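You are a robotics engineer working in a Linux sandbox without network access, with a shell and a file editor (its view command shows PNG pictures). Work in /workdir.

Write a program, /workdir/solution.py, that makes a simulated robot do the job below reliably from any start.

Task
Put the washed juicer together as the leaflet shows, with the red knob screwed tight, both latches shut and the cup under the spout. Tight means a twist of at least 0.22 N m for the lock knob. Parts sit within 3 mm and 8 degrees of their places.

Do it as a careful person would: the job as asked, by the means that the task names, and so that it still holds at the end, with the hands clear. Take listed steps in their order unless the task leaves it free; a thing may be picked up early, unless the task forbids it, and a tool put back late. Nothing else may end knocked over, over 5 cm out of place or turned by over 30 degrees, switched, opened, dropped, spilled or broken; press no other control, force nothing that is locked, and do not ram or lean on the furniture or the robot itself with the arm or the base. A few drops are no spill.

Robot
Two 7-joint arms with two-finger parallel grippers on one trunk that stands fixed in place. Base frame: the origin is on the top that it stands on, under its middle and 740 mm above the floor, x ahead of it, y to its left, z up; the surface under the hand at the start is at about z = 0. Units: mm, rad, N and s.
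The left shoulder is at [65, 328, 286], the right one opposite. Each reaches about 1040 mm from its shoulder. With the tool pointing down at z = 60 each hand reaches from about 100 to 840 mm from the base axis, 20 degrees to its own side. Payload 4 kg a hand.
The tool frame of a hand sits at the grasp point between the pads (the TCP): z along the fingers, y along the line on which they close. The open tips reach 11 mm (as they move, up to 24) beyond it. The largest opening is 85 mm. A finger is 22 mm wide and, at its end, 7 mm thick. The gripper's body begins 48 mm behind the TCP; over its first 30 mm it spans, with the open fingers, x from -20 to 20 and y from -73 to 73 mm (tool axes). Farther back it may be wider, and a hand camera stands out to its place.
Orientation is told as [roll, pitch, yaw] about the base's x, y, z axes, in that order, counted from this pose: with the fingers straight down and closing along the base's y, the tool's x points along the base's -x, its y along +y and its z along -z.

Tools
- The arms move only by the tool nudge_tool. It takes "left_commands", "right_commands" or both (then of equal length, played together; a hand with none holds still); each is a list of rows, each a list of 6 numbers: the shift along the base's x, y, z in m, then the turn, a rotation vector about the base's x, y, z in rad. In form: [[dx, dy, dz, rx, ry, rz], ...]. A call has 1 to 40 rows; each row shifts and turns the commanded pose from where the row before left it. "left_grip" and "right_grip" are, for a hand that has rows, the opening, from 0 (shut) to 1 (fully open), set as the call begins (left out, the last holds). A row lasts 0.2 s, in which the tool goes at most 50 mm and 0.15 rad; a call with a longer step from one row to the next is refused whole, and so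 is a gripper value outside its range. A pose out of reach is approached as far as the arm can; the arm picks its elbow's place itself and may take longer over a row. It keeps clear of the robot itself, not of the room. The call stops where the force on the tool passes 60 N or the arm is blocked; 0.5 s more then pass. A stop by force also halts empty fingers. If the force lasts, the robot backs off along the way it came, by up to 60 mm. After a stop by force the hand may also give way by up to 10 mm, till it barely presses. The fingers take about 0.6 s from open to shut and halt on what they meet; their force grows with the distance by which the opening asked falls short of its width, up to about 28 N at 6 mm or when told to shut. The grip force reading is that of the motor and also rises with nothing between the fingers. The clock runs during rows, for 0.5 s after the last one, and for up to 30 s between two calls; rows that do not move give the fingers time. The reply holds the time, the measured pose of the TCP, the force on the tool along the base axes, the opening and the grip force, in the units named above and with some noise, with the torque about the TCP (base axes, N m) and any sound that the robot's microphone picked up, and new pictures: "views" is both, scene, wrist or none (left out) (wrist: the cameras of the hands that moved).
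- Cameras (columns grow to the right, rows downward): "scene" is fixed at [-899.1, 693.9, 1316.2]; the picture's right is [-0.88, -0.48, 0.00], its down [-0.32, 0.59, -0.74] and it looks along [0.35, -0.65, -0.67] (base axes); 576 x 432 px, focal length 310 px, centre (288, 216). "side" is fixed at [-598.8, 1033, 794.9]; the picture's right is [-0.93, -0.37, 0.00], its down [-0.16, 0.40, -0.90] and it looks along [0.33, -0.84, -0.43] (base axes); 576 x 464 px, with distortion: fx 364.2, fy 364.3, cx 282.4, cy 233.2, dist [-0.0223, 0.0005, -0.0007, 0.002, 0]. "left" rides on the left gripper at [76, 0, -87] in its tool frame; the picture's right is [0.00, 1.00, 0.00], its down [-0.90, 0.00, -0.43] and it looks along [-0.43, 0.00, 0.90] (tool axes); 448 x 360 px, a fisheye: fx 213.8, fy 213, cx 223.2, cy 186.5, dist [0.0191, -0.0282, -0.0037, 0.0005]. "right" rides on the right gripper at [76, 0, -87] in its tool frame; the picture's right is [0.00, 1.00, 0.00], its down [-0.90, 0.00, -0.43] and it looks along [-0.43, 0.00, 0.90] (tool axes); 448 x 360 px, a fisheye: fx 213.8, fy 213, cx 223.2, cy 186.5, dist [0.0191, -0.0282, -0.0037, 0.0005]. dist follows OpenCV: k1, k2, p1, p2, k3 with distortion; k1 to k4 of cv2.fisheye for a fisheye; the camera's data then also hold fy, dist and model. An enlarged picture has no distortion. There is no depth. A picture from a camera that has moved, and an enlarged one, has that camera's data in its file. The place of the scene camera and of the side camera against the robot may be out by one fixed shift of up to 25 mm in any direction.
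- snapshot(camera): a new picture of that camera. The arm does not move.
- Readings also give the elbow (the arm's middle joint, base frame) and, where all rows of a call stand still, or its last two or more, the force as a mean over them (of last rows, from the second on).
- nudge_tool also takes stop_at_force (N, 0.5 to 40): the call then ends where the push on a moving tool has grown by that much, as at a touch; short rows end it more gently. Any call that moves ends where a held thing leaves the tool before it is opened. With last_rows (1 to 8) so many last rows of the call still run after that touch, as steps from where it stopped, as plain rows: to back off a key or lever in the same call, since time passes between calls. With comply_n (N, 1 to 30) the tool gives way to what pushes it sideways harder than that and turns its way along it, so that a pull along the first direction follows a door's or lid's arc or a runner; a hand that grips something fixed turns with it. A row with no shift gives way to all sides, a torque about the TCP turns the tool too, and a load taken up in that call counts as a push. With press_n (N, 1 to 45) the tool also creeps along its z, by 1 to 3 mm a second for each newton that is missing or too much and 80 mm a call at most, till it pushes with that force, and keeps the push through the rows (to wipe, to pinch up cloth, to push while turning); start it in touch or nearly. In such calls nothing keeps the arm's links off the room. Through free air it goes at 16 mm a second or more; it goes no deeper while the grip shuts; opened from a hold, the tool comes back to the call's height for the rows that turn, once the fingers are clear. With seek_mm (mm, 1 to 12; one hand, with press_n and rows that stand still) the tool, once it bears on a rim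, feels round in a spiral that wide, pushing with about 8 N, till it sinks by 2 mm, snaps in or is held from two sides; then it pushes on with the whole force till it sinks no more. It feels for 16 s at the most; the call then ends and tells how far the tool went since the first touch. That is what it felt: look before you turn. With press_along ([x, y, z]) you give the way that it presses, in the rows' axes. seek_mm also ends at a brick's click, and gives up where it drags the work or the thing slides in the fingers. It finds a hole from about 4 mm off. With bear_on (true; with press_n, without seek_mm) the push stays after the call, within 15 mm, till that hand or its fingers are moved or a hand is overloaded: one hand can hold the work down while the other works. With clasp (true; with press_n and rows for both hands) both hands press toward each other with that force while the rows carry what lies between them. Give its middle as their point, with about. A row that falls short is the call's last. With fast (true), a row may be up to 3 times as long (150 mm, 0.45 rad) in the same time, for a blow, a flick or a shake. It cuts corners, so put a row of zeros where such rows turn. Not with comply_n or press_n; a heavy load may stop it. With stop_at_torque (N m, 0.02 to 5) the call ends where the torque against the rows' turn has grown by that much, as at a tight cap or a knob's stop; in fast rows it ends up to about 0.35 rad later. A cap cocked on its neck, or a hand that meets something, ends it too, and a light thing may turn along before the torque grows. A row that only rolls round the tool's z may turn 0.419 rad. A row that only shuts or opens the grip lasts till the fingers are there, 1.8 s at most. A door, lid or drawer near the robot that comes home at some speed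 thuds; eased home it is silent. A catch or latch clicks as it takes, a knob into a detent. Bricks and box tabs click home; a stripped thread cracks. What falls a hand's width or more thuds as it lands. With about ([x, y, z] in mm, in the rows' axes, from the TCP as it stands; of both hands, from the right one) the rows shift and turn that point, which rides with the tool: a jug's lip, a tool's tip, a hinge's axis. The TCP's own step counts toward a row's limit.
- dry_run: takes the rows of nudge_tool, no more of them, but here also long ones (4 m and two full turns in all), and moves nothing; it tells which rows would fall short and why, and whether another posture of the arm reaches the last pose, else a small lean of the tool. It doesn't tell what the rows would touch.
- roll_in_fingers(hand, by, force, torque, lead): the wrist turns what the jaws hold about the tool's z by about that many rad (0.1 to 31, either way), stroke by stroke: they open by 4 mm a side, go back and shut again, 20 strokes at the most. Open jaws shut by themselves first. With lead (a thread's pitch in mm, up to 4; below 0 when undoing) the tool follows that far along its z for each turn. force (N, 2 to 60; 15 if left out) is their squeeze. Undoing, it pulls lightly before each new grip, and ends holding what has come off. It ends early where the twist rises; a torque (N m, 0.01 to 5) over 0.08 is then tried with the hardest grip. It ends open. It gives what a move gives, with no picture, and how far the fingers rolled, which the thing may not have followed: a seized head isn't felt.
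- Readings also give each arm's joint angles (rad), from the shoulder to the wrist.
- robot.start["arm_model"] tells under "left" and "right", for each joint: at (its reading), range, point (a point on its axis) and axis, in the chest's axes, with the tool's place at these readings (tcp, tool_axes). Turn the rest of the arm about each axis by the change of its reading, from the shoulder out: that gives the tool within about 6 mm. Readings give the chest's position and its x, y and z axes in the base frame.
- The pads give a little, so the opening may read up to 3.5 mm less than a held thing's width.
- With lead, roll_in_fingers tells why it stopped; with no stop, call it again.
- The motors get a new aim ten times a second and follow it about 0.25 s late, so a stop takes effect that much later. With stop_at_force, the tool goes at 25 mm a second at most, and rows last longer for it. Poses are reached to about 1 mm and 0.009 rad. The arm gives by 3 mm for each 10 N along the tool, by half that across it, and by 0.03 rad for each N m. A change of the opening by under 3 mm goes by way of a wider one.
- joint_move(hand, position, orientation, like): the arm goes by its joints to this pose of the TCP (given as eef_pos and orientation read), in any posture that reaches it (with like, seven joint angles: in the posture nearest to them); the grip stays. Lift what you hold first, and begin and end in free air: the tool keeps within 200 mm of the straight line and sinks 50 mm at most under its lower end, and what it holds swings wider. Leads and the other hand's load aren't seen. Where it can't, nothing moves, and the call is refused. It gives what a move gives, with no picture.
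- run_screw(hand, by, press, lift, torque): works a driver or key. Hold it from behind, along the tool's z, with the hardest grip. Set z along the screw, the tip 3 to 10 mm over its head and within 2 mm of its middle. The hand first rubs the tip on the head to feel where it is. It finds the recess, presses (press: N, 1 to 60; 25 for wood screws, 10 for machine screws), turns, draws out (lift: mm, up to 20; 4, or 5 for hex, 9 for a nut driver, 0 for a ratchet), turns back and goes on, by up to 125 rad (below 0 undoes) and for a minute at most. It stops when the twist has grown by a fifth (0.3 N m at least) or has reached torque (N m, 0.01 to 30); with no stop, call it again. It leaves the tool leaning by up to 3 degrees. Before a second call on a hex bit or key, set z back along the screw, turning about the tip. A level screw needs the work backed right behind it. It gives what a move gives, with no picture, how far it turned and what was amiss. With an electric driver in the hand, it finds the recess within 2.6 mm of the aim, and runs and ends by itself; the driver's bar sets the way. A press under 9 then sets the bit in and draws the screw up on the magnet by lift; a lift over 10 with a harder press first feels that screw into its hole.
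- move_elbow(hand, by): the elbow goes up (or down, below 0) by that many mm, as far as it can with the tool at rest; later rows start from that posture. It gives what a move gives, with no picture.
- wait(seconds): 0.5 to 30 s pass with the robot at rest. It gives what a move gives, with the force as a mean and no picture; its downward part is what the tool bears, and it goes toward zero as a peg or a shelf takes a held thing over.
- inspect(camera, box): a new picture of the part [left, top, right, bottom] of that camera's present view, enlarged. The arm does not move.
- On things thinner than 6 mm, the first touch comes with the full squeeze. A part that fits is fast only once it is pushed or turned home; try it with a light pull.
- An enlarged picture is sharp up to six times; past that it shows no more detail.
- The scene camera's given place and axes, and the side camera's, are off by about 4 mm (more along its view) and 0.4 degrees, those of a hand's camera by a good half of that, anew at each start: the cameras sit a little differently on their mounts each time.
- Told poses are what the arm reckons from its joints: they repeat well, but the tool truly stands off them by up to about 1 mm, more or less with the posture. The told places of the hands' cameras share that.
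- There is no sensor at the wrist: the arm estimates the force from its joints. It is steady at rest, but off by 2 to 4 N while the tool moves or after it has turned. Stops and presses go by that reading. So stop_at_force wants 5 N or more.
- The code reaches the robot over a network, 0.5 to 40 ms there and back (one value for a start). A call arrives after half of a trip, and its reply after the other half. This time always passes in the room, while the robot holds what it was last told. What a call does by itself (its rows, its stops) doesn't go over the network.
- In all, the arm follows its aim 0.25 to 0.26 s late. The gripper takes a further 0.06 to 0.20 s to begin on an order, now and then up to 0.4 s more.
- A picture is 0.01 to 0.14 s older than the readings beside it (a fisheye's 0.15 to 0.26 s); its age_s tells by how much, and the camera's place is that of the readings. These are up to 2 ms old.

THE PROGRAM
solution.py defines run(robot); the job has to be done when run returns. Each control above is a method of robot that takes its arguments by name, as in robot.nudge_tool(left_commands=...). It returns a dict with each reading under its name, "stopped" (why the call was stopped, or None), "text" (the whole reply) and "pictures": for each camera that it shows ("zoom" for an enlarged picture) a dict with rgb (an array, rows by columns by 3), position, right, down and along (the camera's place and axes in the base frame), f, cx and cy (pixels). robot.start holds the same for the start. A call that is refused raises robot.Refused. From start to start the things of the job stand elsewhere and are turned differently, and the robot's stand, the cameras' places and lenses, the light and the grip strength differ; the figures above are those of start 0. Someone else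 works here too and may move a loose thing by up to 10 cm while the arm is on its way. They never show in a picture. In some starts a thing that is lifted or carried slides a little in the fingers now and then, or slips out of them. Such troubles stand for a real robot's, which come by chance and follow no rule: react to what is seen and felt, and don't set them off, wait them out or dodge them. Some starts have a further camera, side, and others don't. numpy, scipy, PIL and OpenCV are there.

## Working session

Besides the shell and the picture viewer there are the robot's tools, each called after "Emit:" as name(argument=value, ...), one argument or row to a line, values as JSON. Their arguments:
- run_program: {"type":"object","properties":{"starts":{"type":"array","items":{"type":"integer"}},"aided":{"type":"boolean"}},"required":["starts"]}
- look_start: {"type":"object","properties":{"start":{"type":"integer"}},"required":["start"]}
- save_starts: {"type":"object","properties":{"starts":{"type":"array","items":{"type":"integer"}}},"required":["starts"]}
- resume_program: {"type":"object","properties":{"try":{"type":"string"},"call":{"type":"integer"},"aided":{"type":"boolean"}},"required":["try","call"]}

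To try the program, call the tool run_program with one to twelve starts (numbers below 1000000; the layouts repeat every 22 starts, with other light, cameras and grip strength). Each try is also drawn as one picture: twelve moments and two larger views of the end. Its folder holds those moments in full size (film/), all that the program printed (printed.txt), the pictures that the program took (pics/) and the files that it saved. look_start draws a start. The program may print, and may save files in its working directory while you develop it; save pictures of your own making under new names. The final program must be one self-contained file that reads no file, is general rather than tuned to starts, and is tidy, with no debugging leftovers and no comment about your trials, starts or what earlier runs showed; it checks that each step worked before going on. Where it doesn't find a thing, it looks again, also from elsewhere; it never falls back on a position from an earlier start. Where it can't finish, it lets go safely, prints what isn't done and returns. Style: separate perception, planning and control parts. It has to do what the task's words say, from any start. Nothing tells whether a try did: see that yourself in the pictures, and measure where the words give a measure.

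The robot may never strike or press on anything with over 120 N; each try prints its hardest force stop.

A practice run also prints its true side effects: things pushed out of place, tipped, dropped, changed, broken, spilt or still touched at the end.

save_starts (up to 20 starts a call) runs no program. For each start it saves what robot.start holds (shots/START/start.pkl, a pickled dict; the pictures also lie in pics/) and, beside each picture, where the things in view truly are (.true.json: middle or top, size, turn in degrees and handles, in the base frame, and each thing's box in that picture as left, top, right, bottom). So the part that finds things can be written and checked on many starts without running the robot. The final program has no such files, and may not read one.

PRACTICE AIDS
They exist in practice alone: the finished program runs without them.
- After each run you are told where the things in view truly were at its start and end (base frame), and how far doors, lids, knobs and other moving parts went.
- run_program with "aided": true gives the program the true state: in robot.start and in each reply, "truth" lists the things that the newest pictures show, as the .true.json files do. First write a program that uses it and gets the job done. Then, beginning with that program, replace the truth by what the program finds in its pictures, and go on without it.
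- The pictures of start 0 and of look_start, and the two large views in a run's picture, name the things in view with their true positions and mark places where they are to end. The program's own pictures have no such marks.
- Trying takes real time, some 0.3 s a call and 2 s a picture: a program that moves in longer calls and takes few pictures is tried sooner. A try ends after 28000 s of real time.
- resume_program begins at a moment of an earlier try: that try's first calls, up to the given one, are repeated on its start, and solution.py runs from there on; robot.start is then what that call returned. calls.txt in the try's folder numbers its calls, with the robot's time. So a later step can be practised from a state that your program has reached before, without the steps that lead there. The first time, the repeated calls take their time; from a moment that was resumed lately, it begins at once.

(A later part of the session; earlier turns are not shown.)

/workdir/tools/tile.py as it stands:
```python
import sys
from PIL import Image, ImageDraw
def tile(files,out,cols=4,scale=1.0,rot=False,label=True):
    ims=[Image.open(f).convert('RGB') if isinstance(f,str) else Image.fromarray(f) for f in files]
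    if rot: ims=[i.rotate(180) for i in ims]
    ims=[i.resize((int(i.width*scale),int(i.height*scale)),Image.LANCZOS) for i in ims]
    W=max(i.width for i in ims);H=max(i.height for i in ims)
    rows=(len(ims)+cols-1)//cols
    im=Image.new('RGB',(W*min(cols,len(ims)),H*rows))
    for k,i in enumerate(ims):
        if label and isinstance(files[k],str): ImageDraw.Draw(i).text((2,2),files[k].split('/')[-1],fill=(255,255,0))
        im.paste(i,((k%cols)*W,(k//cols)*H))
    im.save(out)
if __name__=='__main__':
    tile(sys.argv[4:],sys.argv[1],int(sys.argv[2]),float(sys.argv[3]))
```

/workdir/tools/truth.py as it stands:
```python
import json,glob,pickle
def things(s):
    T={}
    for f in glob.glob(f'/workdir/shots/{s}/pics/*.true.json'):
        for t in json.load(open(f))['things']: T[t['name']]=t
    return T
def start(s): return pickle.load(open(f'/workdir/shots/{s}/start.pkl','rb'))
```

```bash
cd /workdir; grep -v '^      \.' runs/011_start14/log.txt | cut -c1-260 | sed 's/Pick(hand=//; s/array(//g' | head -150
```

```text
[2 t17 c4] plan pulp drawer 'right', grasp=np.int64(12), opening=26.5, lift=[ 0.,  0., 90.])) [ 0.34  0.   -0.94] 2.500 [[-25.     0.35 100.  ]  [-25.     0.35   2.5 ]] 18.500 True
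[17 t34 c6] calibrated right motor unit 0.864 [ 1.9  -1.72  3.02] [ 0.  0. -0.]
[20 t44 c7] sight pulp drawer #2 at[  72.79 -526.86   -1.38] s0.85 n548 err[ 0.36 -1.15 -1.33] yaw-0.3 tilt0.5/0 age0
[23 t46 c7] sight pulp drawer #3 at[  73.54 -525.93   -0.26] s0.76 n602 err[ 1.12 -0.24 -0.22] yaw-0.3 tilt0.5/0 age0
[26 t50 c7] shut 2.800 2.500
[28 t52 c7] load pulp drawer #4 at[  75.33 -525.73   90.14] s0.71 n474 err[ 0.74 -0.3   0.18] yaw-0.4 tilt0.9/0 age0
[28 t52 c7]    slid [ 1.29 -1.19 -0.19] [ 0.01 -0.02 -0.  ] [ 0.07 -0.56 -0.06] 2.800
[31 t60 c7] load pulp drawer #5 at[ 276.22 -188.47  108.48] s0.68 n478 err[-0.04 -1.48 -0.61] yaw0.2 tilt0.5/1 age0
[31 t60 c7]    slid [ 2.3  -0.61  0.15] [ 0.   -0.01 -0.  ] [-1.18 -0.54  0.24] 2.800
[33 t60 c8] assembly motor unit #6 at[ 415.1  -190.23   -0.24] s0.70 n1318 err[ 0.14 -1.6  -0.12] yaw0.3 tilt0.3/0 age0
[33 t60 c8] mate motor unit #6 at[ 415.24 -190.41   -0.2 ] s0.77 n967 err[ 0.25 -1.65 -0.04] yaw0.3 tilt0.5/0 age0
[33 t60 c8] aim 5.391 0.037
[35 t62 c8] load pulp drawer #7 at[ 278.94 -193.11  108.64] s0.65 n484 err[-0.12 -1.1  -0.38] yaw0.1 tilt0.4/0 age0
[35 t62 c8]    slid [ 2.39 -0.54 -0.03] [ 0.   -0.01  0.  ] [-1.08 -0.5   0.41] 2.800
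[37 t62 c9] assembly motor unit #8 at[ 415.14 -189.57   -0.44] s0.70 n1318 err[ 0.23 -1.08 -0.34] yaw0.3 tilt0.3/0 age0
[37 t62 c9] mate motor unit #8 at[ 415.2  -189.78   -0.34] s0.73 n987 err[ 0.27 -1.13 -0.19] yaw0.3 tilt0.4/0 age0
[37 t62 c9] aim 0.779 0.008
[40 t70 c9] in pulp drawer #8 at[ 302.71 -192.17   10.81] s0.00 n0 err[-0.2  -1.59 -0.16] yaw0.3 tilt0.2/1 age0 [-0.31 -0.16  2.33] [-9.1  1.4 -3.6] None
[41 t71 c9] pressed pulp drawer #8 at[ 302.75 -192.73   10.66] s0.00 n0 err[-0.08 -2.08 -0.29] yaw0.4 tilt0.2/1 age0 [-0.11 -0.56  2.23] [-11.7   0.4  -3.1] None
[45 t75 c9] check pulp drawer #9 at[ 302.15 -193.52    9.06] s0.72 n535 err[-0.78 -1.76 -0.92] yaw0.1 tilt0.1/0 age0 [ 1.22 -1.09  0.51]
[45 t75 c10] plan cup 'left', grasp=np.int64(83), opening=82, lift=[ 0.,  0., 90.])) [ 0.15 -0.09 -0.98] 58 [[ -0.12   0.73 110.  ]] 67 True
[62 t101 c14] calibrated left motor unit 0.846 [ 2.33 -1.41 -1.64] [ 0.  0. -0.]
[65 t110 c14] sight cup #11 at[ 195.44 -140.23   -0.43] s0.92 n401 err[ 0.51 -0.16 -0.43] yaw0.0 tilt0.1/0 age0
[68 t112 c14] sight cup #12 at[ 195.81 -140.28   -1.1 ] s0.93 n478 err[ 0.86 -0.25 -1.1 ] yaw0.0 tilt0.1/0 age0
[73 t118 c14] shut 53.600 58
[75 t120 c15] load cup #13 at[ 200.9  -133.14   84.64] s0.70 n362 err[ 2.27  4.23 -4.48] yaw0.0 tilt4.4/1 age0
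[75 t120 c15]    slid [-6.95  5.13 -3.78] [ 0.01 -0.08  0.  ] [-3.09 -0.53  3.44] 53.600
[78 t123 c15] load cup #14 at[ 416.93 -301.3   114.51] s0.70 n382 err[ 1.81  4.1  -5.49] yaw0.0 tilt0.6/4 age0
[78 t123 c15]    slid [-5.85  5.01 -3.87] [ 0.01 -0.07  0.01] [-2.96 -0.76  3.5 ] 53.600
[80 t123 c17] assembly motor unit #15 at[ 414.42 -188.17    0.24] s0.65 n781 err[-0.18 -0.37  0.22] yaw0.3 tilt0.4/0 age0
[80 t123 c17] mate motor unit #15 at[ 414.47 -188.09    0.32] s0.65 n618 err[-0.05 -0.39  0.3 ] yaw0.4 tilt0.4/0 age0
[80 t123 c17] aim 1.160 0.011
[85 t130 c17] in cup #15 at[ 417.19 -299.7     4.5 ] s0.00 n0 err[ 2.37  4.18 -5.5 ] yaw0.0 tilt0.3/4 age0 [ 0.43  0.13 -0.13] [-1.4 -0.1  4.3] None
[86 t132 c17] pressed cup #15 at[ 417.61 -300.32    4.2 ] s0.00 n0 err[ 1.83  3.71 -5.8 ] yaw0.0 tilt0.3/4 age0 [ 0.93 -0.17 -0.43] [-2.9  1.4 12.5] None
[90 t136 c17] check cup #16 at[ 414.51 -306.38    9.22] s0.95 n452 err[ 0.28  0.18 -0.87] yaw0.0 tilt3.8/4 age0 [ 5.33 -4.27  4.58]
[90 t136 c18] plan bowl 'right', grasp=np.int64(10), opening=27, lift=[ 0.,  0., 90.])) [-0.17  0.   -0.98] 3 [[ 0.28 -0.39 65.  ]] 19 True
[95 t146 c18] sight bowl #17 at[ 390.61 -454.56    0.17] s0.86 n522 err[ 1.59  0.38 -0.36] yaw-0.0 tilt0.0/0 age0
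[98 t148 c18] sight bowl #18 at[ 389.56 -455.25   -0.49] s0.85 n439 err[ 0.4  -0.05 -1.02] yaw-0.4 tilt0.1/0 age0
[102 t153 c18] shut 3.600 3
[104 t154 c19] load bowl #19 at[ 390.09 -454.49   90.09] s0.58 n528 err[-0.08 -0.83 -0.92] yaw-2.2 tilt2.2/1 age0
[104 t154 c19]    slid [-1.48  0.21  0.14] [ 0.01 -0.03 -0.03] [0.87 0.25 0.68] 3.600
[107 t158 c19] load bowl #20 at[ 413.51 -186.81  161.27] s0.90 n534 err[0.83 0.16 0.36] yaw-0.2 tilt1.5/1 age0
[107 t158 c19]    slid [-3.09 -0.39  0.6 ] [ 0.   -0.   -0.07] [0.69 0.7  0.1 ] 3.600
[109 t158 c20] assembly motor unit #21 at[ 415.65 -188.95    0.04] s0.68 n709 err[ 0.72 -0.76  0.01] yaw0.2 tilt0.0/0 age0
[109 t158 c21] mate motor unit #21 at[ 415.62 -188.93    0.06] s0.76 n379 err[ 0.69 -0.74  0.02] yaw0.2 tilt0.1/0 age0
[109 t158 c21] aim 2.743 0.053
[111 t161 c21] load bowl #22 at[ 416.83 -189.47  160.08] s0.88 n534 err[ 0.18 -0.21  0.61] yaw0.1 tilt0.0/0 age0
[111 t161 c21]    slid [-2.96 -0.29  0.62] [ 0.   -0.   -0.06] [ 0.7   0.52 -0.06] 3.600
[113 t161 c22] assembly motor unit #23 at[ 415.84 -188.76   -0.22] s0.72 n711 err[ 0.86 -0.58 -0.28] yaw0.2 tilt0.1/0 age0
[113 t161 c22] mate motor unit #23 at[ 415.94 -188.69   -0.19] s0.81 n386 err[ 0.98 -0.57 -0.27] yaw0.3 tilt0.1/0 age0
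[113 t161 c22] aim 0.793 0.003
[117 t167 c22] in bowl #23 at[ 415.56 -188.62   94.97] s0.00 n0 err[ 1.09  0.4  -0.39] yaw0.5 tilt0.2/0 age0 [-0.19  0.03  0.29] [1.3 0.2 4.4] None
[118 t169 c22] pressed bowl #23 at[ 415.56 -188.62   94.97] s0.00 n0 err[ 1.09  0.4  -0.39] yaw0.5 tilt0.2/0 age0 [-0.19  0.03  0.29] [ 0.4 -0.6  8.1] None
[122 t172 c22] check bowl #24 at[ 415.01 -188.84   95.25] s0.89 n541 err[ 0.47  0.11 -0.31] yaw-0.4 tilt0.2/0 age0 [ 0.03 -0.81  0.44]
[122 t172 c22] plan spout tip 'right', grasp=np.int64(9), opening=49, lift=[ 0.,  0., 90.])) [ 0.  0. -1.] 25 [[  0.61 -31.06  59.97]  [  0.68 -30.99  -0.03]] 41 True
[125 t176 c22] sight spout tip #25 at[247.6   71.01   0.76] s0.92 n243 err[-0.38 -0.    0.26] yaw0.4 tilt0.1/0 age0
[128 t178 c23] sight spout tip #26 at[248.78  70.49   0.69] s0.96 n315 err[ 0.77 -0.52  0.19] yaw0.2 tilt0.0/0 age0
[132 t183 c23] shut 24.800 25
[134 t185 c23] load spout tip #27 at[247.46  70.07  90.06] s0.96 n181 err[0.38 0.03 0.56] yaw-0.5 tilt0.4/0 age0
[134 t185 c23]    slid [-0.85 -0.41 -0.82] [0.   0.01 0.  ] [-1.03  0.49  0.82] 24.800
[137 t189 c23] load spout tip #28 at[ 418.64 -321.9   161.81] s0.94 n205 err[ 0.63 -0.86  0.31] yaw0.1 tilt0.2/1 age0
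[137 t189 c23]    slid [-0.26  0.01 -0.57] [ 0.    0.01 -0.  ] [-0.47  0.08  0.57] 24.800
[139 t189 c25] assembly motor unit #29 at[ 415.18 -187.13   -1.65] s0.59 n518 err[ 0.38  0.73 -1.75] yaw0.3 tilt0.2/0 age0
[139 t189 c25] mate bowl #29 at[ 415.44 -187.2    93.51] s0.65 n222 err[ 1.14  1.31 -2.  ] yaw0.0 tilt0.2/0 age0
[139 t189 c25] aim 3.053 0.017
[145 t199 c25] in spout tip #29 at[ 418.83 -310.94  101.01] s0.00 n0 err[ 0.82 -0.93  0.51] yaw0.1 tilt0.1/2 age0 [ -0.22 -22.76   0.4 ] [-1.8  0.7  0.6] stopped in row 7 (right hand): the force on the tool changed by as much as was asked; the commanded pose n
[146 t200 c25] pressed spout tip #29 at[ 418.93 -296.14  101.61] s0.00 n0 err[ 0.92 -0.13  0.11] yaw0.2 tilt0.1/2 age0 [-0.12 -7.96  1.  ] [-1.6 -2.8  2.4] None
[150 t204 c26] check spout tip #30 at[ 417.74 -287.8   102.12] s0.49 n276 err[-0.22  6.89  0.61] yaw0.2 tilt1.4/5 age0 [-0.41 -1.27  1.51]
[150 t204 c27] plan seal collar 'right', grasp=np.int64(9), opening=80, lift=[ 0.,  0., 90.])) [ 0.  0. -1.] 56 [[ 0.02 -0.25 62.  ]] 72 True
[153 t214 c28] sight seal collar #31 at[121.82 121.65  -0.54] s0.99 n649 err[-0.14  0.65 -1.04] yaw0.0 tilt0.3/0 age0
[156 t216 c28] sight seal collar #32 at[121.67 120.74  -0.01] s0.98 n725 err[-0.29 -0.25 -0.51] yaw0.0 tilt0.3/0 age0
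[160 t221 c28] shut 56.000 56
[162 t223 c28] load seal collar #33 at[122.63 119.89  89.73] s0.95 n595 err[-0.39 -1.13  0.23] yaw0.0 tilt0.2/0 age0
[162 t223 c28]    slid [ 0.73  0.53 -0.13] [-0.    0.   -0.01] [-0.56 -0.77  0.13] 56.000
[165 t227 c28] load seal collar #34 at[ 416.05 -188.83  158.46] s0.96 n589 err[ 0.02 -0.81 -0.04] yaw0.0 tilt0.3/1 age0
[165 t227 c28]    slid [0.01 1.37 0.28] [-0.01  0.   -0.01] [-1.38 -0.13 -0.28] 56.000
[167 t227 c30] assembly motor unit #35 at[ 414.25 -189.1    -0.44] s0.78 n766 err[-0.69 -0.75 -0.41] yaw0.0 tilt0.0/0 age0
[167 t227 c30] mate motor unit #35 at[ 414.56 -189.11   -0.52] s0.79 n199 err[-0.46 -0.65 -0.49] yaw-0.2 tilt0.0/0 age0
[167 t227 c30] aim 1.751 0.006
[172 t235 c30] in seal collar #35 at[ 414.43 -189.57   98.45] s0.00 n0 err[ 0.43 -0.6  -0.05] yaw0.0 tilt0.3/0 age0 [-0.19 -0.55  0.98] [-0.5  0.8  1.6] stopped in row 14 (right hand): the force on the tool changed by as much as was asked; the commanded pose n
[173 t236 c30] pressed seal collar #35 at[ 414.47 -189.56   98.35] s0.00 n0 err[ 0.46 -0.59 -0.16] yaw0.0 tilt0.3/0 age0 [-0.19 -0.55  0.88] [-2.6 -0.9 12.6] None
[177 t240 c30] check seal collar #36 at[ 414.09 -189.88   97.99] s0.98 n585 err[ 0.11 -0.91 -0.51] yaw0.0 tilt0.2/0 age0 [0.75 0.58 0.51]
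[177 t240 c30] plan coupling 'left', grasp=np.int64(38), opening=48.2, lift=[ 0.,  0., 90.])) [ 0.15  0.09 -0.98] 24.200 [[ 0.04  0.   45.  ]] 40.200 True
[182 t255 c31] sight coupling #37 at[ 90.43 -56.39  -0.51] s0.89 n632 err[ 0.42 -0.35 -0.51] yaw-0.3 tilt0.2/0 age0
[185 t257 c31] sight coupling #38 at[ 90.56 -55.8   -0.92] s0.91 n738 err[ 0.54  0.23 -0.92] yaw-0.2 tilt0.3/0 age0
[189 t262 c31] shut 24.000 24.200
[191 t264 c31] load coupling #39 at[ 90.02 -55.81  91.58] s0.93 n422 err[-0.02 -0.76  0.58] yaw0.2 tilt0.5/0 age0
[191 t264 c31]    slid [-0.2   0.4   1.59] [0.   0.01 0.  ] [-0.51  0.53 -1.53] 24.000
[194 t270 c32] load coupling #40 at[ 414.35 -190.56  158.3 ] s0.93 n421 err[ 0.35 -1.5  -0.7 ] yaw-0.4 tilt0.4/1 age0
[194 t270 c32]    slid [1.66 1.03 1.59] [0. 0. 0.] [-2.26  0.13 -1.22] 24.000
[196 t270 c34] assembly motor unit #41 at[ 414.35 -189.32   -0.45] s0.74 n949 err[-0.59 -1.1  -0.48] yaw-0.1 tilt0.2/0 age0
[196 t270 c34] mate motor unit #41 at[ 414.61 -189.3    -0.55] s0.84 n483 err[-0.22 -1.2  -0.57] yaw0.1 tilt0.2/0 age0
[196 t270 c34] aim 1.457 0.012
[201 t277 c34] in coupling #41 at[ 414.6  -189.34  113.88] s0.00 n0 err[-0.43 -1.34 -0.12] yaw0.2 tilt0.2/0 age0 [-0.28  0.23 -0.57] [ 1.7 -1.7  4.6] None
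[202 t279 c34] pressed coupling #41 at[ 414.88 -189.89  113.88] s0.00 n0 err[-0.15 -0.88 -0.12] yaw0.2 tilt0.2/0 age0 [ 0.02 -0.27 -0.57] [-1.3  1.5 12.7] None
[206 t283 c35] check coupling #42 at[ 414.87 -189.52  113.56] s0.90 n622 err[-0.13 -0.56 -0.44] yaw0.2 tilt0.2/0 age0 [-0.12 -0.01 -0.89]
[206 t283 c39] plan basket 'left', grasp=np.int64(310), opening=28, lift=[ 0.,  0., 90.])) [-0.14  0.53 -0.83] 4 [[ 0.06 -0.11 42.  ]] 20 True
[209 t292 c40] sight basket #43 at[584.01  -3.97  -1.59] s0.92 n714 err[ 0.05  0.1  -1.59] yaw-0.3 tilt0.2/0 age0
[212 t294 c40] sight basket #44 at[584.74  -4.31  -0.36] s0.95 n714 err[ 0.74 -0.25 -0.36] yaw-0.4 tilt0.2/0 age0
[215 t299 c40] shut 6.000 4
[217 t300 c40] load basket #45 at[583.61  -3.67  86.96] s0.91 n614 err[ 1.    0.12 -1.04] yaw0.1 tilt1.3/1 age0
[217 t300 c40]    slid [-0.13 -0.85 -2.11] [-0.02 -0.    0.01] [-0.44  0.27  0.79] 6.000
[220 t303 c41] load basket #46 at[ 416.15 -189.66  160.43] s0.88 n626 err[ 1.14 -0.66 -0.57] yaw0.1 tilt0.0/0 age0
[220 t303 c41]    slid [-0.84 -0.81 -1.91] [-0.02 -0.    0.01] [-1.28 -0.06  0.74] 6.000
[222 t303 c42] assembly motor unit #47 at[ 414.11 -189.21   -0.06] s0.81 n773 err[-0.88 -0.78 -0.02] yaw-0.1 tilt0.0/0 age0
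[222 t303 c42] mate coupling #47 at[ 414.69 -189.05  114.89] s0.84 n193 err[-0.32 -0.02  0.89] yaw0.1 tilt0.2/0 age0
[222 t303 c42] aim 1.549 0.001
[225 t309 c42] in basket #47 at[ 415.19 -188.71  117.51] s0.00 n0 err[ 1.2   0.27 -0.49] yaw0.1 tilt0.1/0 age0 [ 0.53  0.26 -1.29] [-1.7  1.   0. ] None
[226 t310 c42] pressed basket #47 at[ 413.55 -188.8   112.74] s0.00 n0 err[-0.55  0.3  -7.26] yaw-0.9 tilt0.4/8 age0 [-1.37  0.46 -6.59] [-5.2  6.4 10.3] None
[230 t314 c43] check basket #48 at[ 416.85 -189.7   117.39] s0.92 n639 err[ 0.94  0.27 -0.61] yaw0.0 tilt0.3/0 age0 [-1.51  1.68 -1.5 ]
[230 t314 c43] plan lock knob 'left', grasp=np.int64(153), opening=52, lift=[ 0.,  0., 90.])) [ 0.  0. -1.] 28 [[ 0.03  0.01 42.  ]] 44 True
[233 t319 c43] sight lock knob #49 at[ 211.94 -347.86   -0.25] s0.86 n445 err[-0.05 -0.86 -0.25] yaw0.0 tilt0.1/0 age0
[236 t321 c44] sight lock knob #50 at[ 212.27 -347.99   -0.62] s0.74 n594 err[ 0.25 -0.96 -0.62] yaw0.0 tilt0.2/0 age0
[238 t325 c44] shut 28.000 28
[240 t327 c44] load lock knob #51 at[ 210.18 -347.68   88.82] s0.74 n466 err[-0.79  0.18 -2.18] yaw0.0 tilt0.8/0 age0
[240 t327 c44]    slid [-1.43 -1.07 -1.07] [ 0.01 -0.01 -0.01] [-1.54  0.39  1.07] 28.000
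[243 t330 c45] load lock knob #52 at[ 414.33 -188.49  173.59] s0.74 n471 err[-0.64 -0.49 -1.41] yaw0.0 tilt0.2/0 age0
[243 t330 c45]    slid [-1.29 -1.34 -0.59] [ 0.01 -0.01 -0.01] [-1.58  0.69  0.59] 28.000
[245 t330 c47] assembly motor unit #53 at[ 414.64 -189.97   -1.83] s0.68 n592 err[-0.49 -1.56 -1.87] yaw-0.2 tilt0.1/0 age0
[245 t330 c48] mate motor unit #53 at[ 414.67 -189.74   -1.86] s0.56 n180 err[-0.12 -1.79 -1.92] yaw0.5 tilt0.1/0 age0
[245 t330 c48] aim 2.846 0.003
[250 t338 c48] in lock knob #53 at[ 414.58 -189.63  140.79] s0.00 n0 err[-1.37  0.31 -1.21] yaw0.0 tilt0.4/1 age0 [ 0.09  0.15 11.64] [-0.6 -1.2  0.5] stopped in row 9 (left hand): the force on the tool changed by as much as was asked; the commanded pose now l
[251 t340 c48] pressed lock knob #53 at[ 414.52 -189.7   140.59] s0.00 n0 err[-1.45  0.27 -1.41] yaw0.0 tilt0.2/1 age0 [-0.01  0.15 11.44] [-2.6  0.8  4. ] None
[252 t403 c48] rolled clock: 403.0 left_eef_pos: [415.5, -188.7, 161.2] left_orientation: [-0.014, -0.007, -0.951] left_contact_force: [1.0, 4.3, -2.6] left_mean force: [0.88, 4.8, -2.34] left_ft_torque: [0.06, 0.81, 0.27] left_width: 42.0 left_grip_force: 0.1
[253 t475 c48] rolled clock: 474.8 left_eef_pos: [415.0, -188.2, 157.7] left_orientation: [-0.016, -0.001, -0.955] left_contact_force: [3.4, 5.5, -3.8] left_mean force: [3.14, 5.41, -3.4] left_ft_torque: [-0.37, 1.07, 0.42] left_width: 42.0 left_grip_force: 0.
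[254 t514 c48] rolled clock: 514.1 left_eef_pos: [415.2, -188.8, 157.2] left_orientation: [0.0, 0.017, 0.267] left_contact_force: [0.2, 2.5, -1.0] left_mean force: [0.13, 3.3, -0.86] left_ft_torque: [0.04, 0.61, 0.25] left_width: 42.4 left_grip_force: 0.1 left
[258 t518 c48] check lock knob #54 at[ 416.67 -189.32  127.83] s0.80 n483 err[ 1.63 -0.33 -2.17] yaw0.0 tilt0.2/0 age0 [ 1.06  1.86 -1.31]
[258 t518 c48] plan cover 'right', grasp=np.int64(207), opening=82.2, lift=[ 0.,  0., 90.])) [ 0.  0. -1.] 58.200 [[-0.02 -0.06 42.  ]] 74.200 True
[263 t530 c49] sight cover #55 at[438.57 219.02  -1.62] s0.76 n577 err[-0.77  0.73 -1.59] yaw-0.5 tilt0.1/0 age0
[266 t532 c49] sight cover #56 at[439.68 218.19  -0.74] s0.81 n548 err[ 0.4  -0.06 -0.64] yaw-0.6 tilt0.1/0 age0
[269 t537 c49] shut 58.000 58.200
[271 t539 c49] load cover #57 at[451.42 218.32  93.52] s0.45 n532 err[ 2.22  0.43 11.06] yaw0.8 tilt7.5/22 age0
[271 t539 c49]    slid [ 2.84 11.37  3.77] [ 0.01  0.13 -0.  ] [ 3.28  0.5  -3.21] 58.000
[274 t543 c50] load cover #58 at[ 413.44 -190.24  172.16] s0.46 n498 err[-0.17 -0.53  6.36] yaw-0.1 tilt3.9/15 age0
[274 t543 c50]    slid [ 2.61 10.27  1.56] [ 0.02  0.2  -0.  ] [-2.05  1.35 -0.29] 58.000
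[276 t543 c52] assembly motor unit #59 at[ 415.16 -188.85   -0.16] s0.56 n882 err[ 0.2  -0.74 -0.24] yaw0.0 tilt0.2/0 age0
[276 t543 c53] mate bowl #59 at[ 415.3  -188.83   95.35] s0.65 n1279 err[-0.14 -0.04 -0.16] yaw-0.3 tilt0.2/0 age0
[276 t543 c53] aim 7.596 0.068
[278 t547 c53] load cover #60 at[ 416.11 -188.28  175.42] s0.55 n503 err[-3.28 -0.6   0.46] yaw2.2 tilt6.9/11 age0
[278 t547 c53]    slid [ 2.72 11.04  1.26] [ 0.02  0.32 -0.03] [-8.9   1.42  2.04] 58.000
[280 t547 c56] assembly motor unit #61 at[ 415.   -189.31   -0.48] s0.57 n948 err[-0.02 -1.11 -0.55] yaw-0.1 tilt0.2/0 age0
[280 t547 c57] mate bowl #61 at[ 415.17 -189.18   95.35] s0.67 n1369 err[-0.3  -0.4  -0.23] yaw-0.3 tilt0.1/0 age0
[280 t547 c57] aim 7.185 0.124
[282 t552 c57] load cover #62 at[ 420.95 -192.11  177.3 ] s0.68 n541 err[ 0.39 -0.32 -0.47] yaw-0.8 tilt4.8/4 age0
[282 t552 c57]    slid [ 4.81 16.55  4.4 ] [-0.    0.39  0.01] [-7.44  0.08  0.51] 58.000
[284 t552 c60] assembly motor unit #63 at[ 414.99 -189.1    -0.73] s0.57 n978 err[-0.06 -0.85 -0.81] yaw-0.1 tilt0.1/0 age0
[284 t552 c60] mate bowl #63 at[ 415.17 -188.94   95.23] s0.68 n1402 err[-0.34 -0.13 -0.39] yaw-0.3 tilt0.2/0 age0
[284 t552 c60] aim 2.220 0.087
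[290 t561 c60] in cover #63 at[ 414.73 -188.2   134.88] s0.00 n0 err[0.04 0.72 0.17] yaw-0.5 tilt0.4/1 age0 [0.11 0.77 0.59] [1.2 1.1 5.2] None
[291 t562 c60] pressed cover #63 at[ 414.94 -188.09  134.66] s0.00 n0 err[ 0.18  0.88 -0.11] yaw-0.4 tilt0.3/1 age0 [0.21 0.97 0.39] [ 1.   0.1 10.3] None
```

View /workdir/runs/011_start14/film.png

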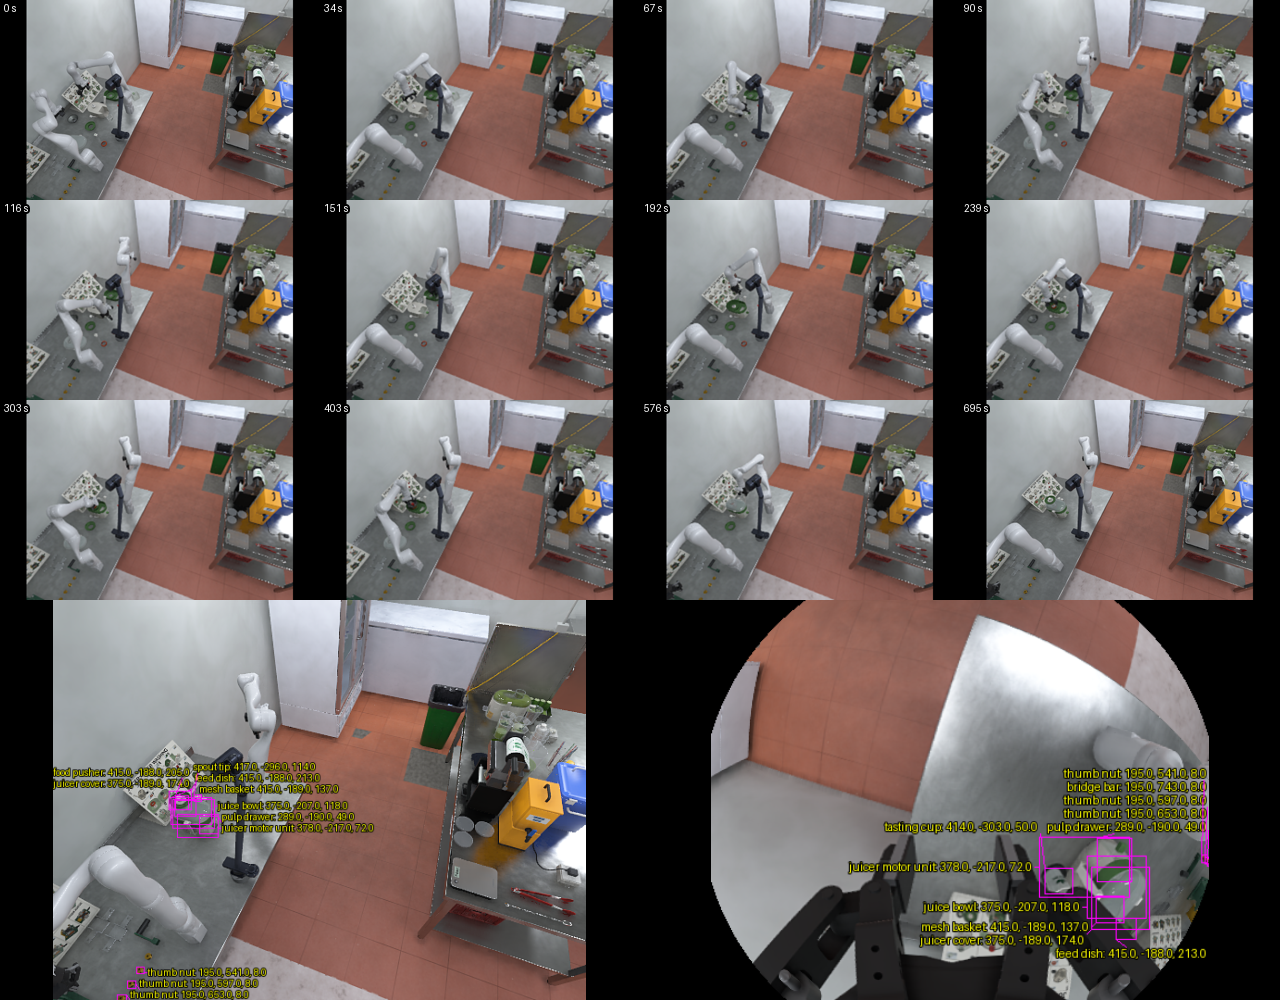

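```bash
cd /workdir; grep -v '^      \.' runs/011_start14/log.txt | cut -c1-230 | sed 's/Pick(hand=//; s/array(//g' | tail -n +151 | grep -v "slid\|assembly\|sight"; grep "roll_in" runs/011_start14/log.txt | cut -c1-900; grep -i "sound\|click\|heard" runs/011_start14/log.txt | cut -c1-50,300-700 | head; grep -n "stopped in" runs/011_start14/log.txt | grep "^[0-9]*:      \." | head -2 | cut -c1-800;  grep -v '^      \.' runs/011_start19/log.txt | cut -c1-200 | grep -i "cup\|bowl\|shut"
```

```text
[295 t566 c60] check cover #64 at[ 414.61 -188.35  134.33] s0.68 n636 err[-0.27  0.28  0.42] yaw-0.0 tilt0.1/0 age0 [-0.66 -0.45  0.1 ]
[299 t570 c63] mate cover #65 at[ 414.47 -188.8   134.21] s0.56 n999 err[-0.41 -0.12  0.31] yaw-0.1 tilt0.2/0 age0
[301 t581 c63] latch 1 [-5.94 -1.6  -0.13] [  1.2 -14.2  -0.9] [319.9, -602.1, 475.0] right joints allow a turn about the tool's z of: [4.363, -3.142] chest position: [-0.0, -0.2, 285.7] chest axes: [[1.0, 0.0, 0.0], [0.0, 1.0, 0.
[304 t583 c63] latched
[310 t596 c66] mate cover #66 at[ 415.94 -189.38  133.76] s0.57 n1171 err[ 0.91 -1.38 -0.28] yaw-0.3 tilt0.3/0 age0
[313 t607 c66] latch -1 [-8.75  0.77  0.62] [-3.1 18.6  0.8] 0, 680.0] left joints allow a turn about the tool's z of: [3.316, -4.363] chest position: [-0.0, -0.2, 285.7] chest axes: [[1.0, 0.0, 0.0001], [0.0, 1.0, -0.0001], [-0.0
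[316 t610 c66] latched
[316 t610 c66] plan feed dish 'right', grasp=np.int64(70), opening=26.6, lift=[ 0.,  0., 90.])) [-0.05 -0.19 -0.98] 2.600 [[ 0.03  0.03 34.  ]] 18.600 True
[328 t630 c67] shut 4.000 2.600
[330 t632 c68] load feed dish #69 at[358.86   1.57  91.4 ] s0.91 n558 err[ 0.07 -0.41  0.4 ] yaw0.0 tilt0.8/1 age0
[333 t636 c68] load feed dish #70 at[ 416.57 -189.95  234.06] s0.91 n564 err[-0.62 -0.27 -0.94] yaw0.0 tilt1.4/2 age0
[335 t636 c72] mate cover #71 at[ 415.06 -188.14  133.66] s0.73 n587 err[ 0.09  0.34 -0.31] yaw-1.2 tilt0.1/0 age0
[335 t636 c72] aim 3.653 0.025
[340 t646 c72] in feed dish #71 at[ 415.24 -188.54  197.11] s0.00 n0 err[ 0.21 -0.53 -0.89] yaw0.0 tilt0.1/1 age0 [ 0.14 -0.37 -0.45] [-0.8  0.9  5.4] None
[341 t647 c72] pressed feed dish #71 at[ 415.56 -188.6   196.6 ] s0.00 n0 err[-0.48 -0.61 -2.4 ] yaw0.0 tilt0.2/2 age0 [ 0.34 -0.57 -0.95] [ 0.9 -1.  11.3] None
[345 t651 c73] check feed dish #72 at[ 414.25 -188.08  198.41] s0.90 n720 err[-0.76 -0.07  0.41] yaw0.0 tilt0.0/0 age0 [ 0.46 -0.73  0.75]
[345 t651 c73] plan pusher 'right', grasp=np.int64(173), opening=52, lift=[ 0.,  0., 90.])) [ 0.12  0.12 -0.98] 28 [[ 0.19 -0.11 85.  ]] 44 True
[354 t662 c74] shut 27.600 28
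[356 t664 c74] load pusher #75 at[216.83 286.85  92.32] s0.77 n445 err[-1.05  0.36  0.32] yaw0.0 tilt0.7/1 age0
[359 t669 c75] load pusher #76 at[ 416.51 -188.22  243.43] s0.77 n420 err[0.41 0.73 0.43] yaw0.0 tilt0.2/1 age0
[361 t669 c79] mate cover #77 at[ 415.   -188.38  133.95] s0.80 n616 err[-0.03 -0.63 -0.1 ] yaw-0.2 tilt0.1/0 age0
[361 t669 c79] aim 1.281 0.003
[364 t682 c79] in pusher #77 at[ 415.18 -188.16  163.03] s0.00 n0 err[-0.   -0.19  1.03] yaw0.0 tilt0.2/0 age0 [-0.15  0.14  4.08] [ 0.6 -0.3 -0.2] stopped in row 33 (right hand): the force on the tool changed by as much as was as
[365 t684 c79] pressed pusher #77 at[ 415.11 -188.33  162.94] s0.00 n0 err[ 0.06 -0.18  0.94] yaw0.0 tilt0.2/0 age0 [0.05 0.34 3.98] [-2.  -2.3 11. ] None
[369 t688 c80] check pusher #78 at[ 415.27 -186.97  162.25] s0.81 n622 err[0.05 0.25 0.24] yaw0.0 tilt1.1/0 age0 [0.98 1.03 3.3 ]
      . 252 t403.0 roll_in_fingers {'hand': 'left', 'by': 31, 'force': 15, 'torque': 0.3, 'lead': 1.25} p[ 415.5 -188.7  161.2] F[ 1.   4.3 -2.6] T[0.06 0.81 0.27] w42.0 q[ 0.68  0.99 -0.78  0.94  0.63  1.4   2.8 ] {'fingers rolled': 16.406, 'strokes': 6}
      . 253 t474.8 roll_in_fingers {'hand': 'left', 'by': 31, 'force': 15, 'torque': 0.3, 'lead': 1.25} p[ 415.  -188.2  157.7] F[ 3.4  5.5 -3.8] T[-0.37  1.07  0.42] w42.0 q[ 0.68  1.   -0.76  0.94  0.61  1.39  2.81] {'fingers rolled': 15.708, 'strokes': 6}
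      . 254 t514.1 roll_in_fingers {'hand': 'left', 'by': 31, 'force': 15, 'torque': 0.3, 'lead': 1.25} p[ 415.2 -188.8  157.2] F[ 0.2  2.5 -1. ] T[0.04 0.61 0.25] w42.4 q[ 0.76  0.95 -0.52  0.94  0.41  1.35  1.7 ] {'stopped': 'the twist at the wrist rose to the torque asked for', 'fingers rolled': 5.603, 'strokes': 4}
      . 301 t580.9 nudge_tool {'right_commands': '.142], 'heard': 'click'}
[301 t581 c63] latch 1 [-5.94 -1.6  -0.13] [  1.2 
      . 313 t607.2 nudge_tool {'left_commands': '2heard': 'click'}
[313 t607 c66] latch -1 [-8.75  0.77  0.62] [-3.1 
210:      . 145 t199.0 nudge_tool {'right_commands': '12rows sum[0.37, 32.86, -0.13, -0.0, -0.0, -0.0]', 'stop_at_force': 10} p[ 418.9 -311.4  129.3] F[-1.8  0.7  0.6] T[-0.13 -0.29 -0.05] w24.8 q[-0.61  0.56 -0.92  2.03  0.59  0.84 -2.18] {'stopped': "stopped in row 7 (right hand): the force on the tool changed by as much as was asked; the commanded pose now lies on the row's line, as far along as the tool got", "right joints allow a turn about the tool's z of": [2.793, -5.934], 'stopped in row 7 (right hand)': "the force on the tool changed by as much as was asked; the commanded pose now lies on the row's line, as far along as the tool got"}
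251:      . 172 t234.9 nudge_tool {'right_commands': '14rows sum[0.39, 0.15, -24.08, 0.01, -0.0, -0.0]', 'stop_at_force': 9} p[ 414.2 -188.3  119.9] F[-0.5  0.8  1.6] T[-0.24 -0.04  0.11] w56.0 q[-0.43  1.21 -1.67  1.97  1.2   1.52  0.3 ] {'stopped': "stopped in row 14 (right hand): the force on the tool changed by as much as was asked; the commanded pose now lies on the row's line, as far along as the tool got", "right joints allow a turn about the tool's z of": [5.76, -2.793], 'stopped in row 14 (right hand)': "the force on the tool changed by as much as was asked; the commanded pose now lies on the row's line, as far along as the tool got"}
[26 t41 c7] shut 2.800 2.500
[48 t69 c11] plan cup Pick(hand='right', grasp=np.int64(50), opening=82, lift=array([ 23.42, -38.42,  77.94])) [-0.25  0.43 -0.87] 58 [[  0.26  -0.43 110.  ]] 74 True
[51 t75 c11] sight cup #10 at[ 128.1  -451.67    0.11] s0.86 n398 err[0.04 1.52 0.11] yaw0.0 tilt0.3/0 age0
[54 t76 c11] sight cup #11 at[ 127.6  -450.9     0.28] s0.77 n467 err[-0.42  2.25  0.28] yaw0.0 tilt0.2/0 age0
[58 t82 c11] shut 52.900 58
[60 t84 c12] load cup #12 at[ 145.78 -480.88   74.57] s0.69 n357 err[-5.71  9.12 -2.45] yaw0.0 tilt1.6/0 age0
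[63 t88 c12] load cup #13 at[ 370.01 -419.99  114.92] s0.74 n391 err[-2.92  8.36 -2.08] yaw0.0 tilt0.5/1 age0
[67 t90 c14] load cup #15 at[ 367.59 -415.9   113.68] s0.76 n389 err[-1.64  7.32 -1.32] yaw0.0 tilt0.5/1 age0
[73 t96 c15] in cup #16 at[ 365.64 -413.03    7.66] s0.00 n0 err[-2.36  6.86 -0.34] yaw0.0 tilt0.2/1 age0 [-0.87  0.64  3.94] [-1.8 -0.9  3.5] stopped in row 7 (right hand): the force on the tool chan
[74 t98 c15] pressed cup #16 at[ 365.74 -413.06    7.39] s0.00 n0 err[-2.07  6.75 -0.61] yaw0.0 tilt0.4/0 age0 [-0.37  0.44  3.64] [-0.9  0.8 11.5] None
[78 t101 c16] check cup #17 at[ 365.75 -413.78    3.85] s0.60 n372 err[-1.91  6.48 -4.15] yaw0.0 tilt0.6/0 age0 [-0.76  0.03  0.16]
[78 t101 c16] plan bowl Pick(hand='right', grasp=np.int64(9), opening=27, lift=array([ 0.,  0., 90.])) [ 0.  0. -1.] 3 [[ 0.18 -0.53 65.  ]] 19 True
[81 t104 c16] sight bowl #18 at[ 413.42 -576.75   -0.34] s0.88 n687 err[ 0.87  0.46 -0.69] yaw0.2 tilt0.2/0 age0
[84 t106 c17] sight bowl #19 at[ 413.91 -576.03    0.58] s0.82 n402 err[1.38 0.93 0.12] yaw0.5 tilt0.0/0 age0
[87 t110 c17] shut 3.700 3
[89 t112 c17] load bowl #20 at[ 413.88 -576.24   96.36] s0.28 n523 err[ 2.14  1.94 95.66] yaw0.1 tilt0.3/0 age0
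<run_path>.Mishap: the bowl is not in the fingers
```

```bash
cd /workdir; cat > tools/fits.py <<'E'
import sys,glob; sys.path.insert(0,'/workdir/tools')
from tile import tile
# fits.py cols scale RUN:n,n RUN:n ...
F=[]
for a in sys.argv[3:]:
    r,ns=a.split(':'); d=glob.glob(f'/workdir/runs/{r}')[0]
    for n in ns.split(','):
        k=''.join(c for c in n if c.isdigit()); F+=sorted(glob.glob(f'{d}/fits/{int(k):03d}{n[len(k):] or "?"}.png'))
tile(F,'/workdir/view/a.png',int(sys.argv[1]),float(sys.argv[2]))
E
python3 tools/fits.py 4 1 011_start14:12,13,16,19,29,30,57,51,54 011_start19:15,16
```

```text
(no output)
```

View /workdir/view/a.png

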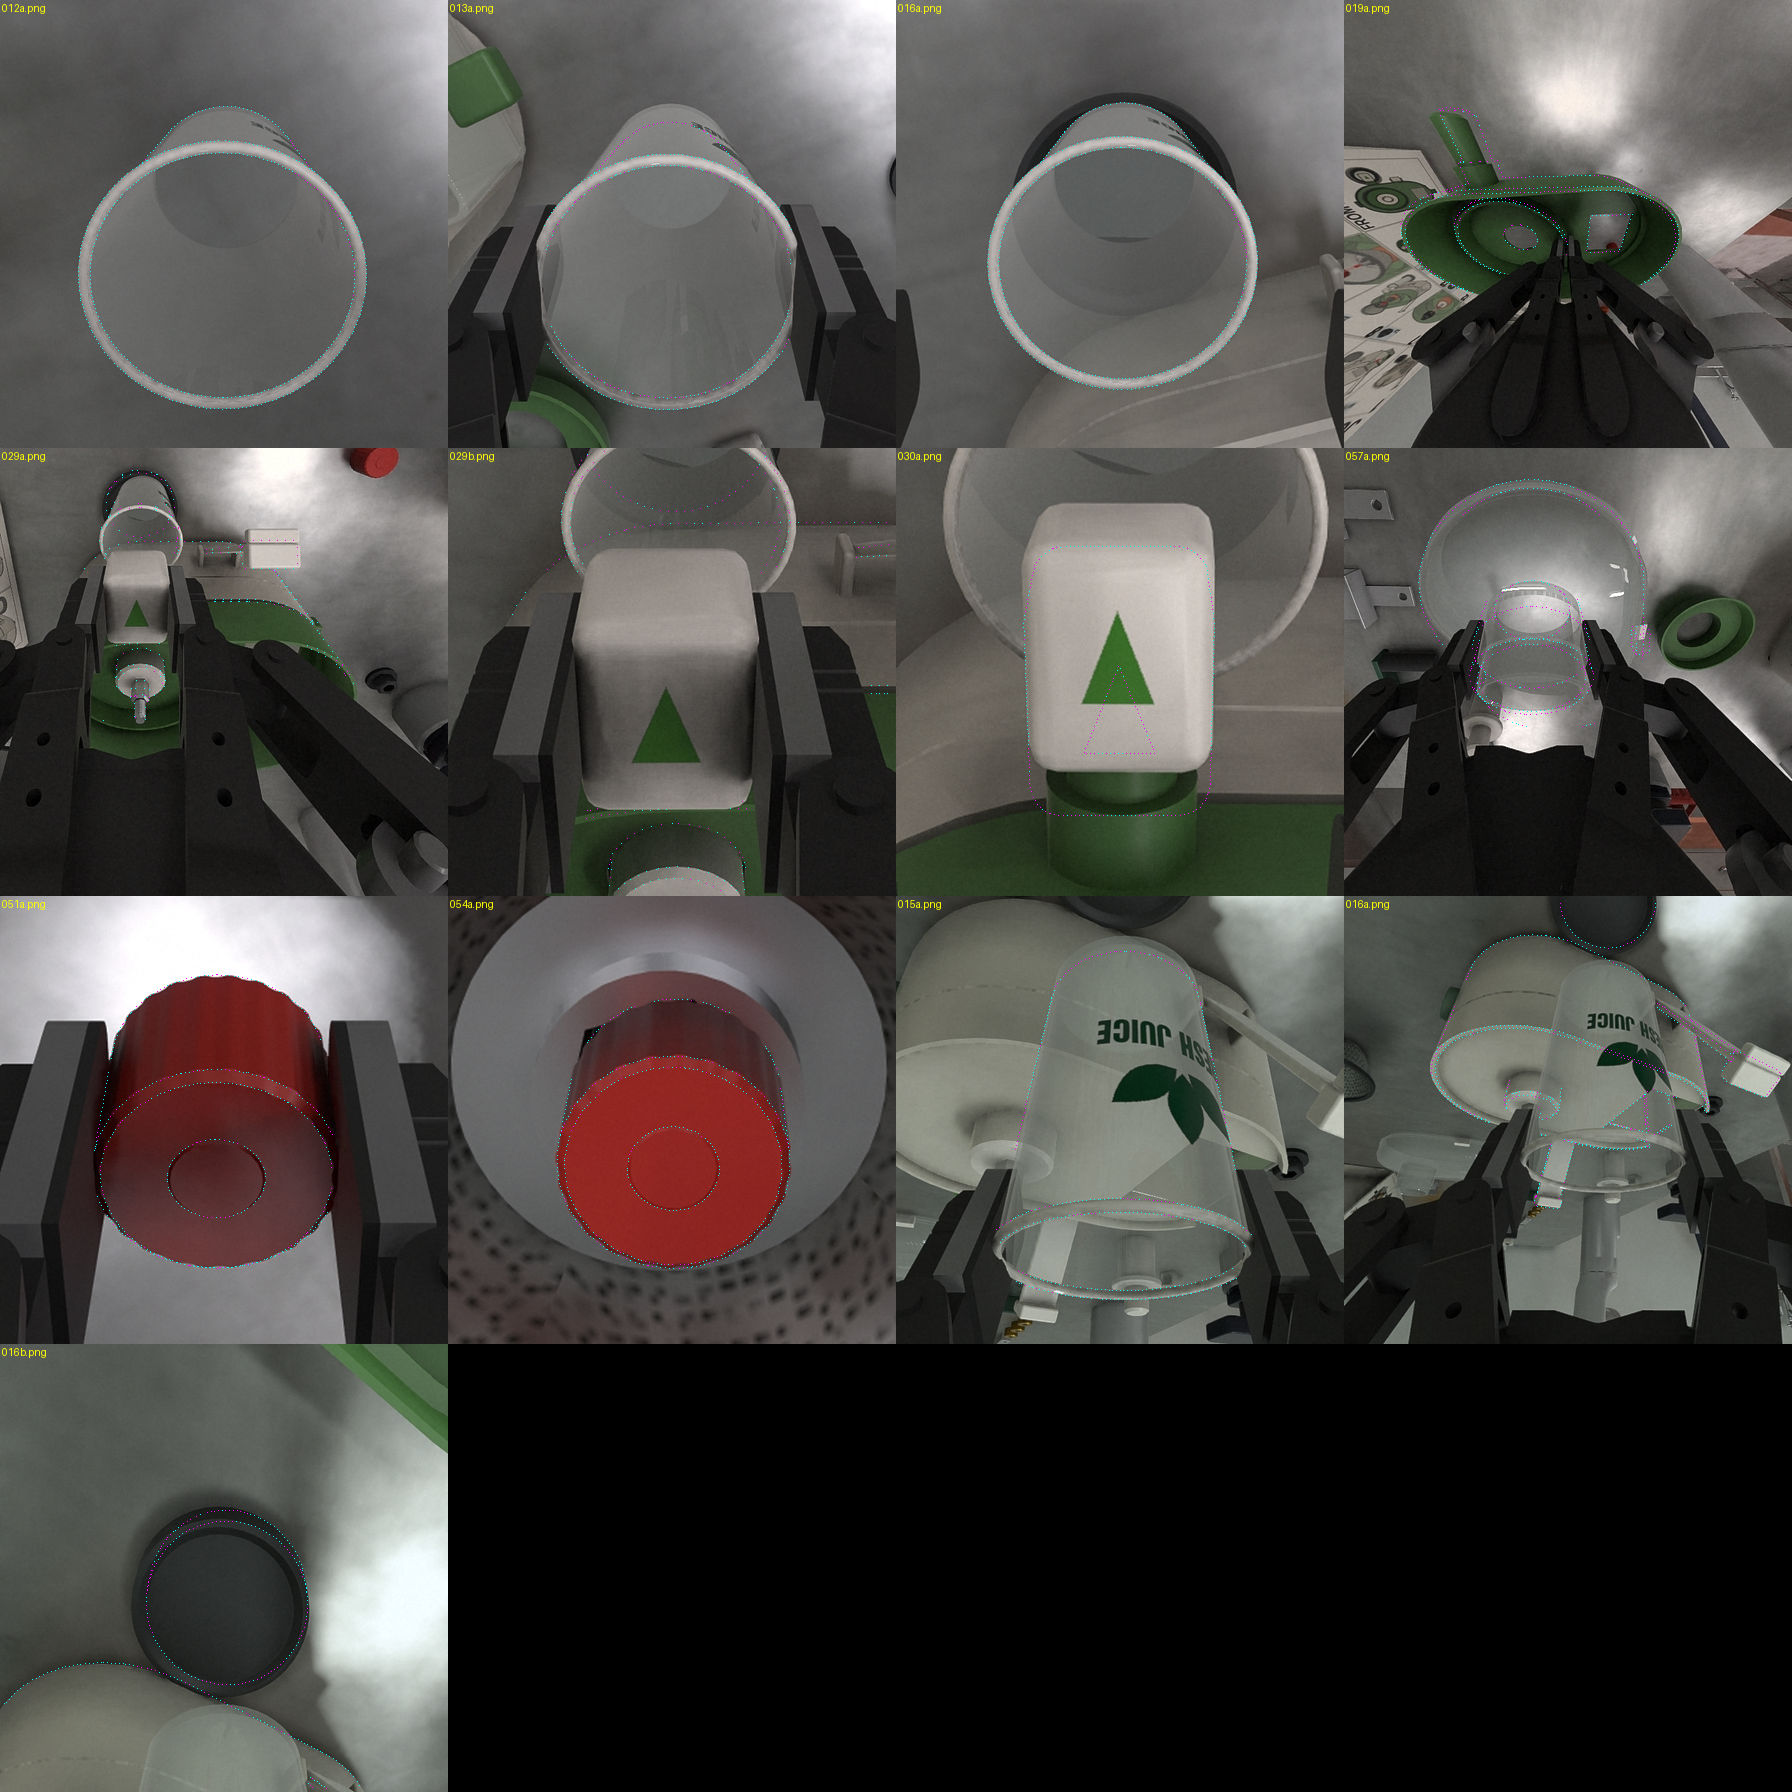

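```bash
cd /workdir; python3 - <<'E'
import sys; sys.path.insert(0,'tools')
from truth import *
import collections
N=collections.defaultdict(collections.Counter)
for s in range(22):
    for n,t in things(s).items():
        if 'size' in t: N[n][tuple(t['size'])]+=1
for n,v in N.items(): print(n,dict(v))
E
tail -22 runs/011_start19/log.txt | cut -c1-330 | head -14; python3 tools/fits.py 4 1 011_start19:10,11,12,17,19,20,8
```

```text
juicer motor unit {(230.0, 231.0, 144.0): 22}
pulp drawer {(80.0, 90.0, 78.0): 22}
juice bowl {(180.0, 224.0, 45.0): 22}
seal collar {(56.0, 56.0, 15.0): 22}
drive coupling {(38.0, 39.0, 16.0): 22}
mesh basket {(108.0, 108.0, 38.0): 22}
juicer cover {(160.0, 224.0, 80.0): 22}
feed dish {(110.0, 110.0, 30.0): 22}
food pusher {(58.0, 58.0, 86.0): 22}
spout tip {(33.0, 25.0, 25.0): 22}
tasting cup {(57.0, 57.0, 80.0): 22}
lock knob {(28.0, 28.0, 22.0): 22}
crank {(82.0, 26.0, 121.0): 6}
cane trough {(164.0, 70.0, 24.0): 8}
juicer leaflet {(420.0, 193.0, 265.0): 16}
cane mill leaflet {(420.0, 193.0, 265.0): 1}
      . 88 t112.4 nudge_tool {'right_commands': '7rows sum[0.18, -0.69, 90.19, -0.0, 0.0, 0.0]'} p[ 356.7 -571.   120.5] F[-1.  -0.1  1.6] T[ 0.08 -0.25  0.07] w0.0 q[-0.85  0.45 -0.23  2.    0.16  0.71 -1.14] {'stopped': 'stopped in row 7 (right hand): the held thing left the tool; the commanded pose is now the measured one', "
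      . 89 t112.4 inspect {'camera': 'right', 'box': [25, 22, 369, 335]}  
[89 t112 c17] load bowl #20 at[ 413.88 -576.24   96.36] s0.28 n523 err[ 2.14  1.94 95.66] yaw0.1 tilt0.3/0 age0
[89 t112 c17]    slid [-0.43  0.07  5.16] [ 0.   -0.01  0.01] [-0.57 -0.01 -5.04] 0.000
Traceback (most recent call last):
  File "solution.py", line 1673, in dev_run
    DEV.job=job=Job(robot); body(job)
                            ~~~~^^^^^
  File "solution.py", line 1681, in body
    truth_survey(job); job.work()
                       ~~~~~~~~^^
  File "solution.py", line 1594, in work
    self.assemble(part)
    ~~~~~~~~~~~~~^^^^^^
```

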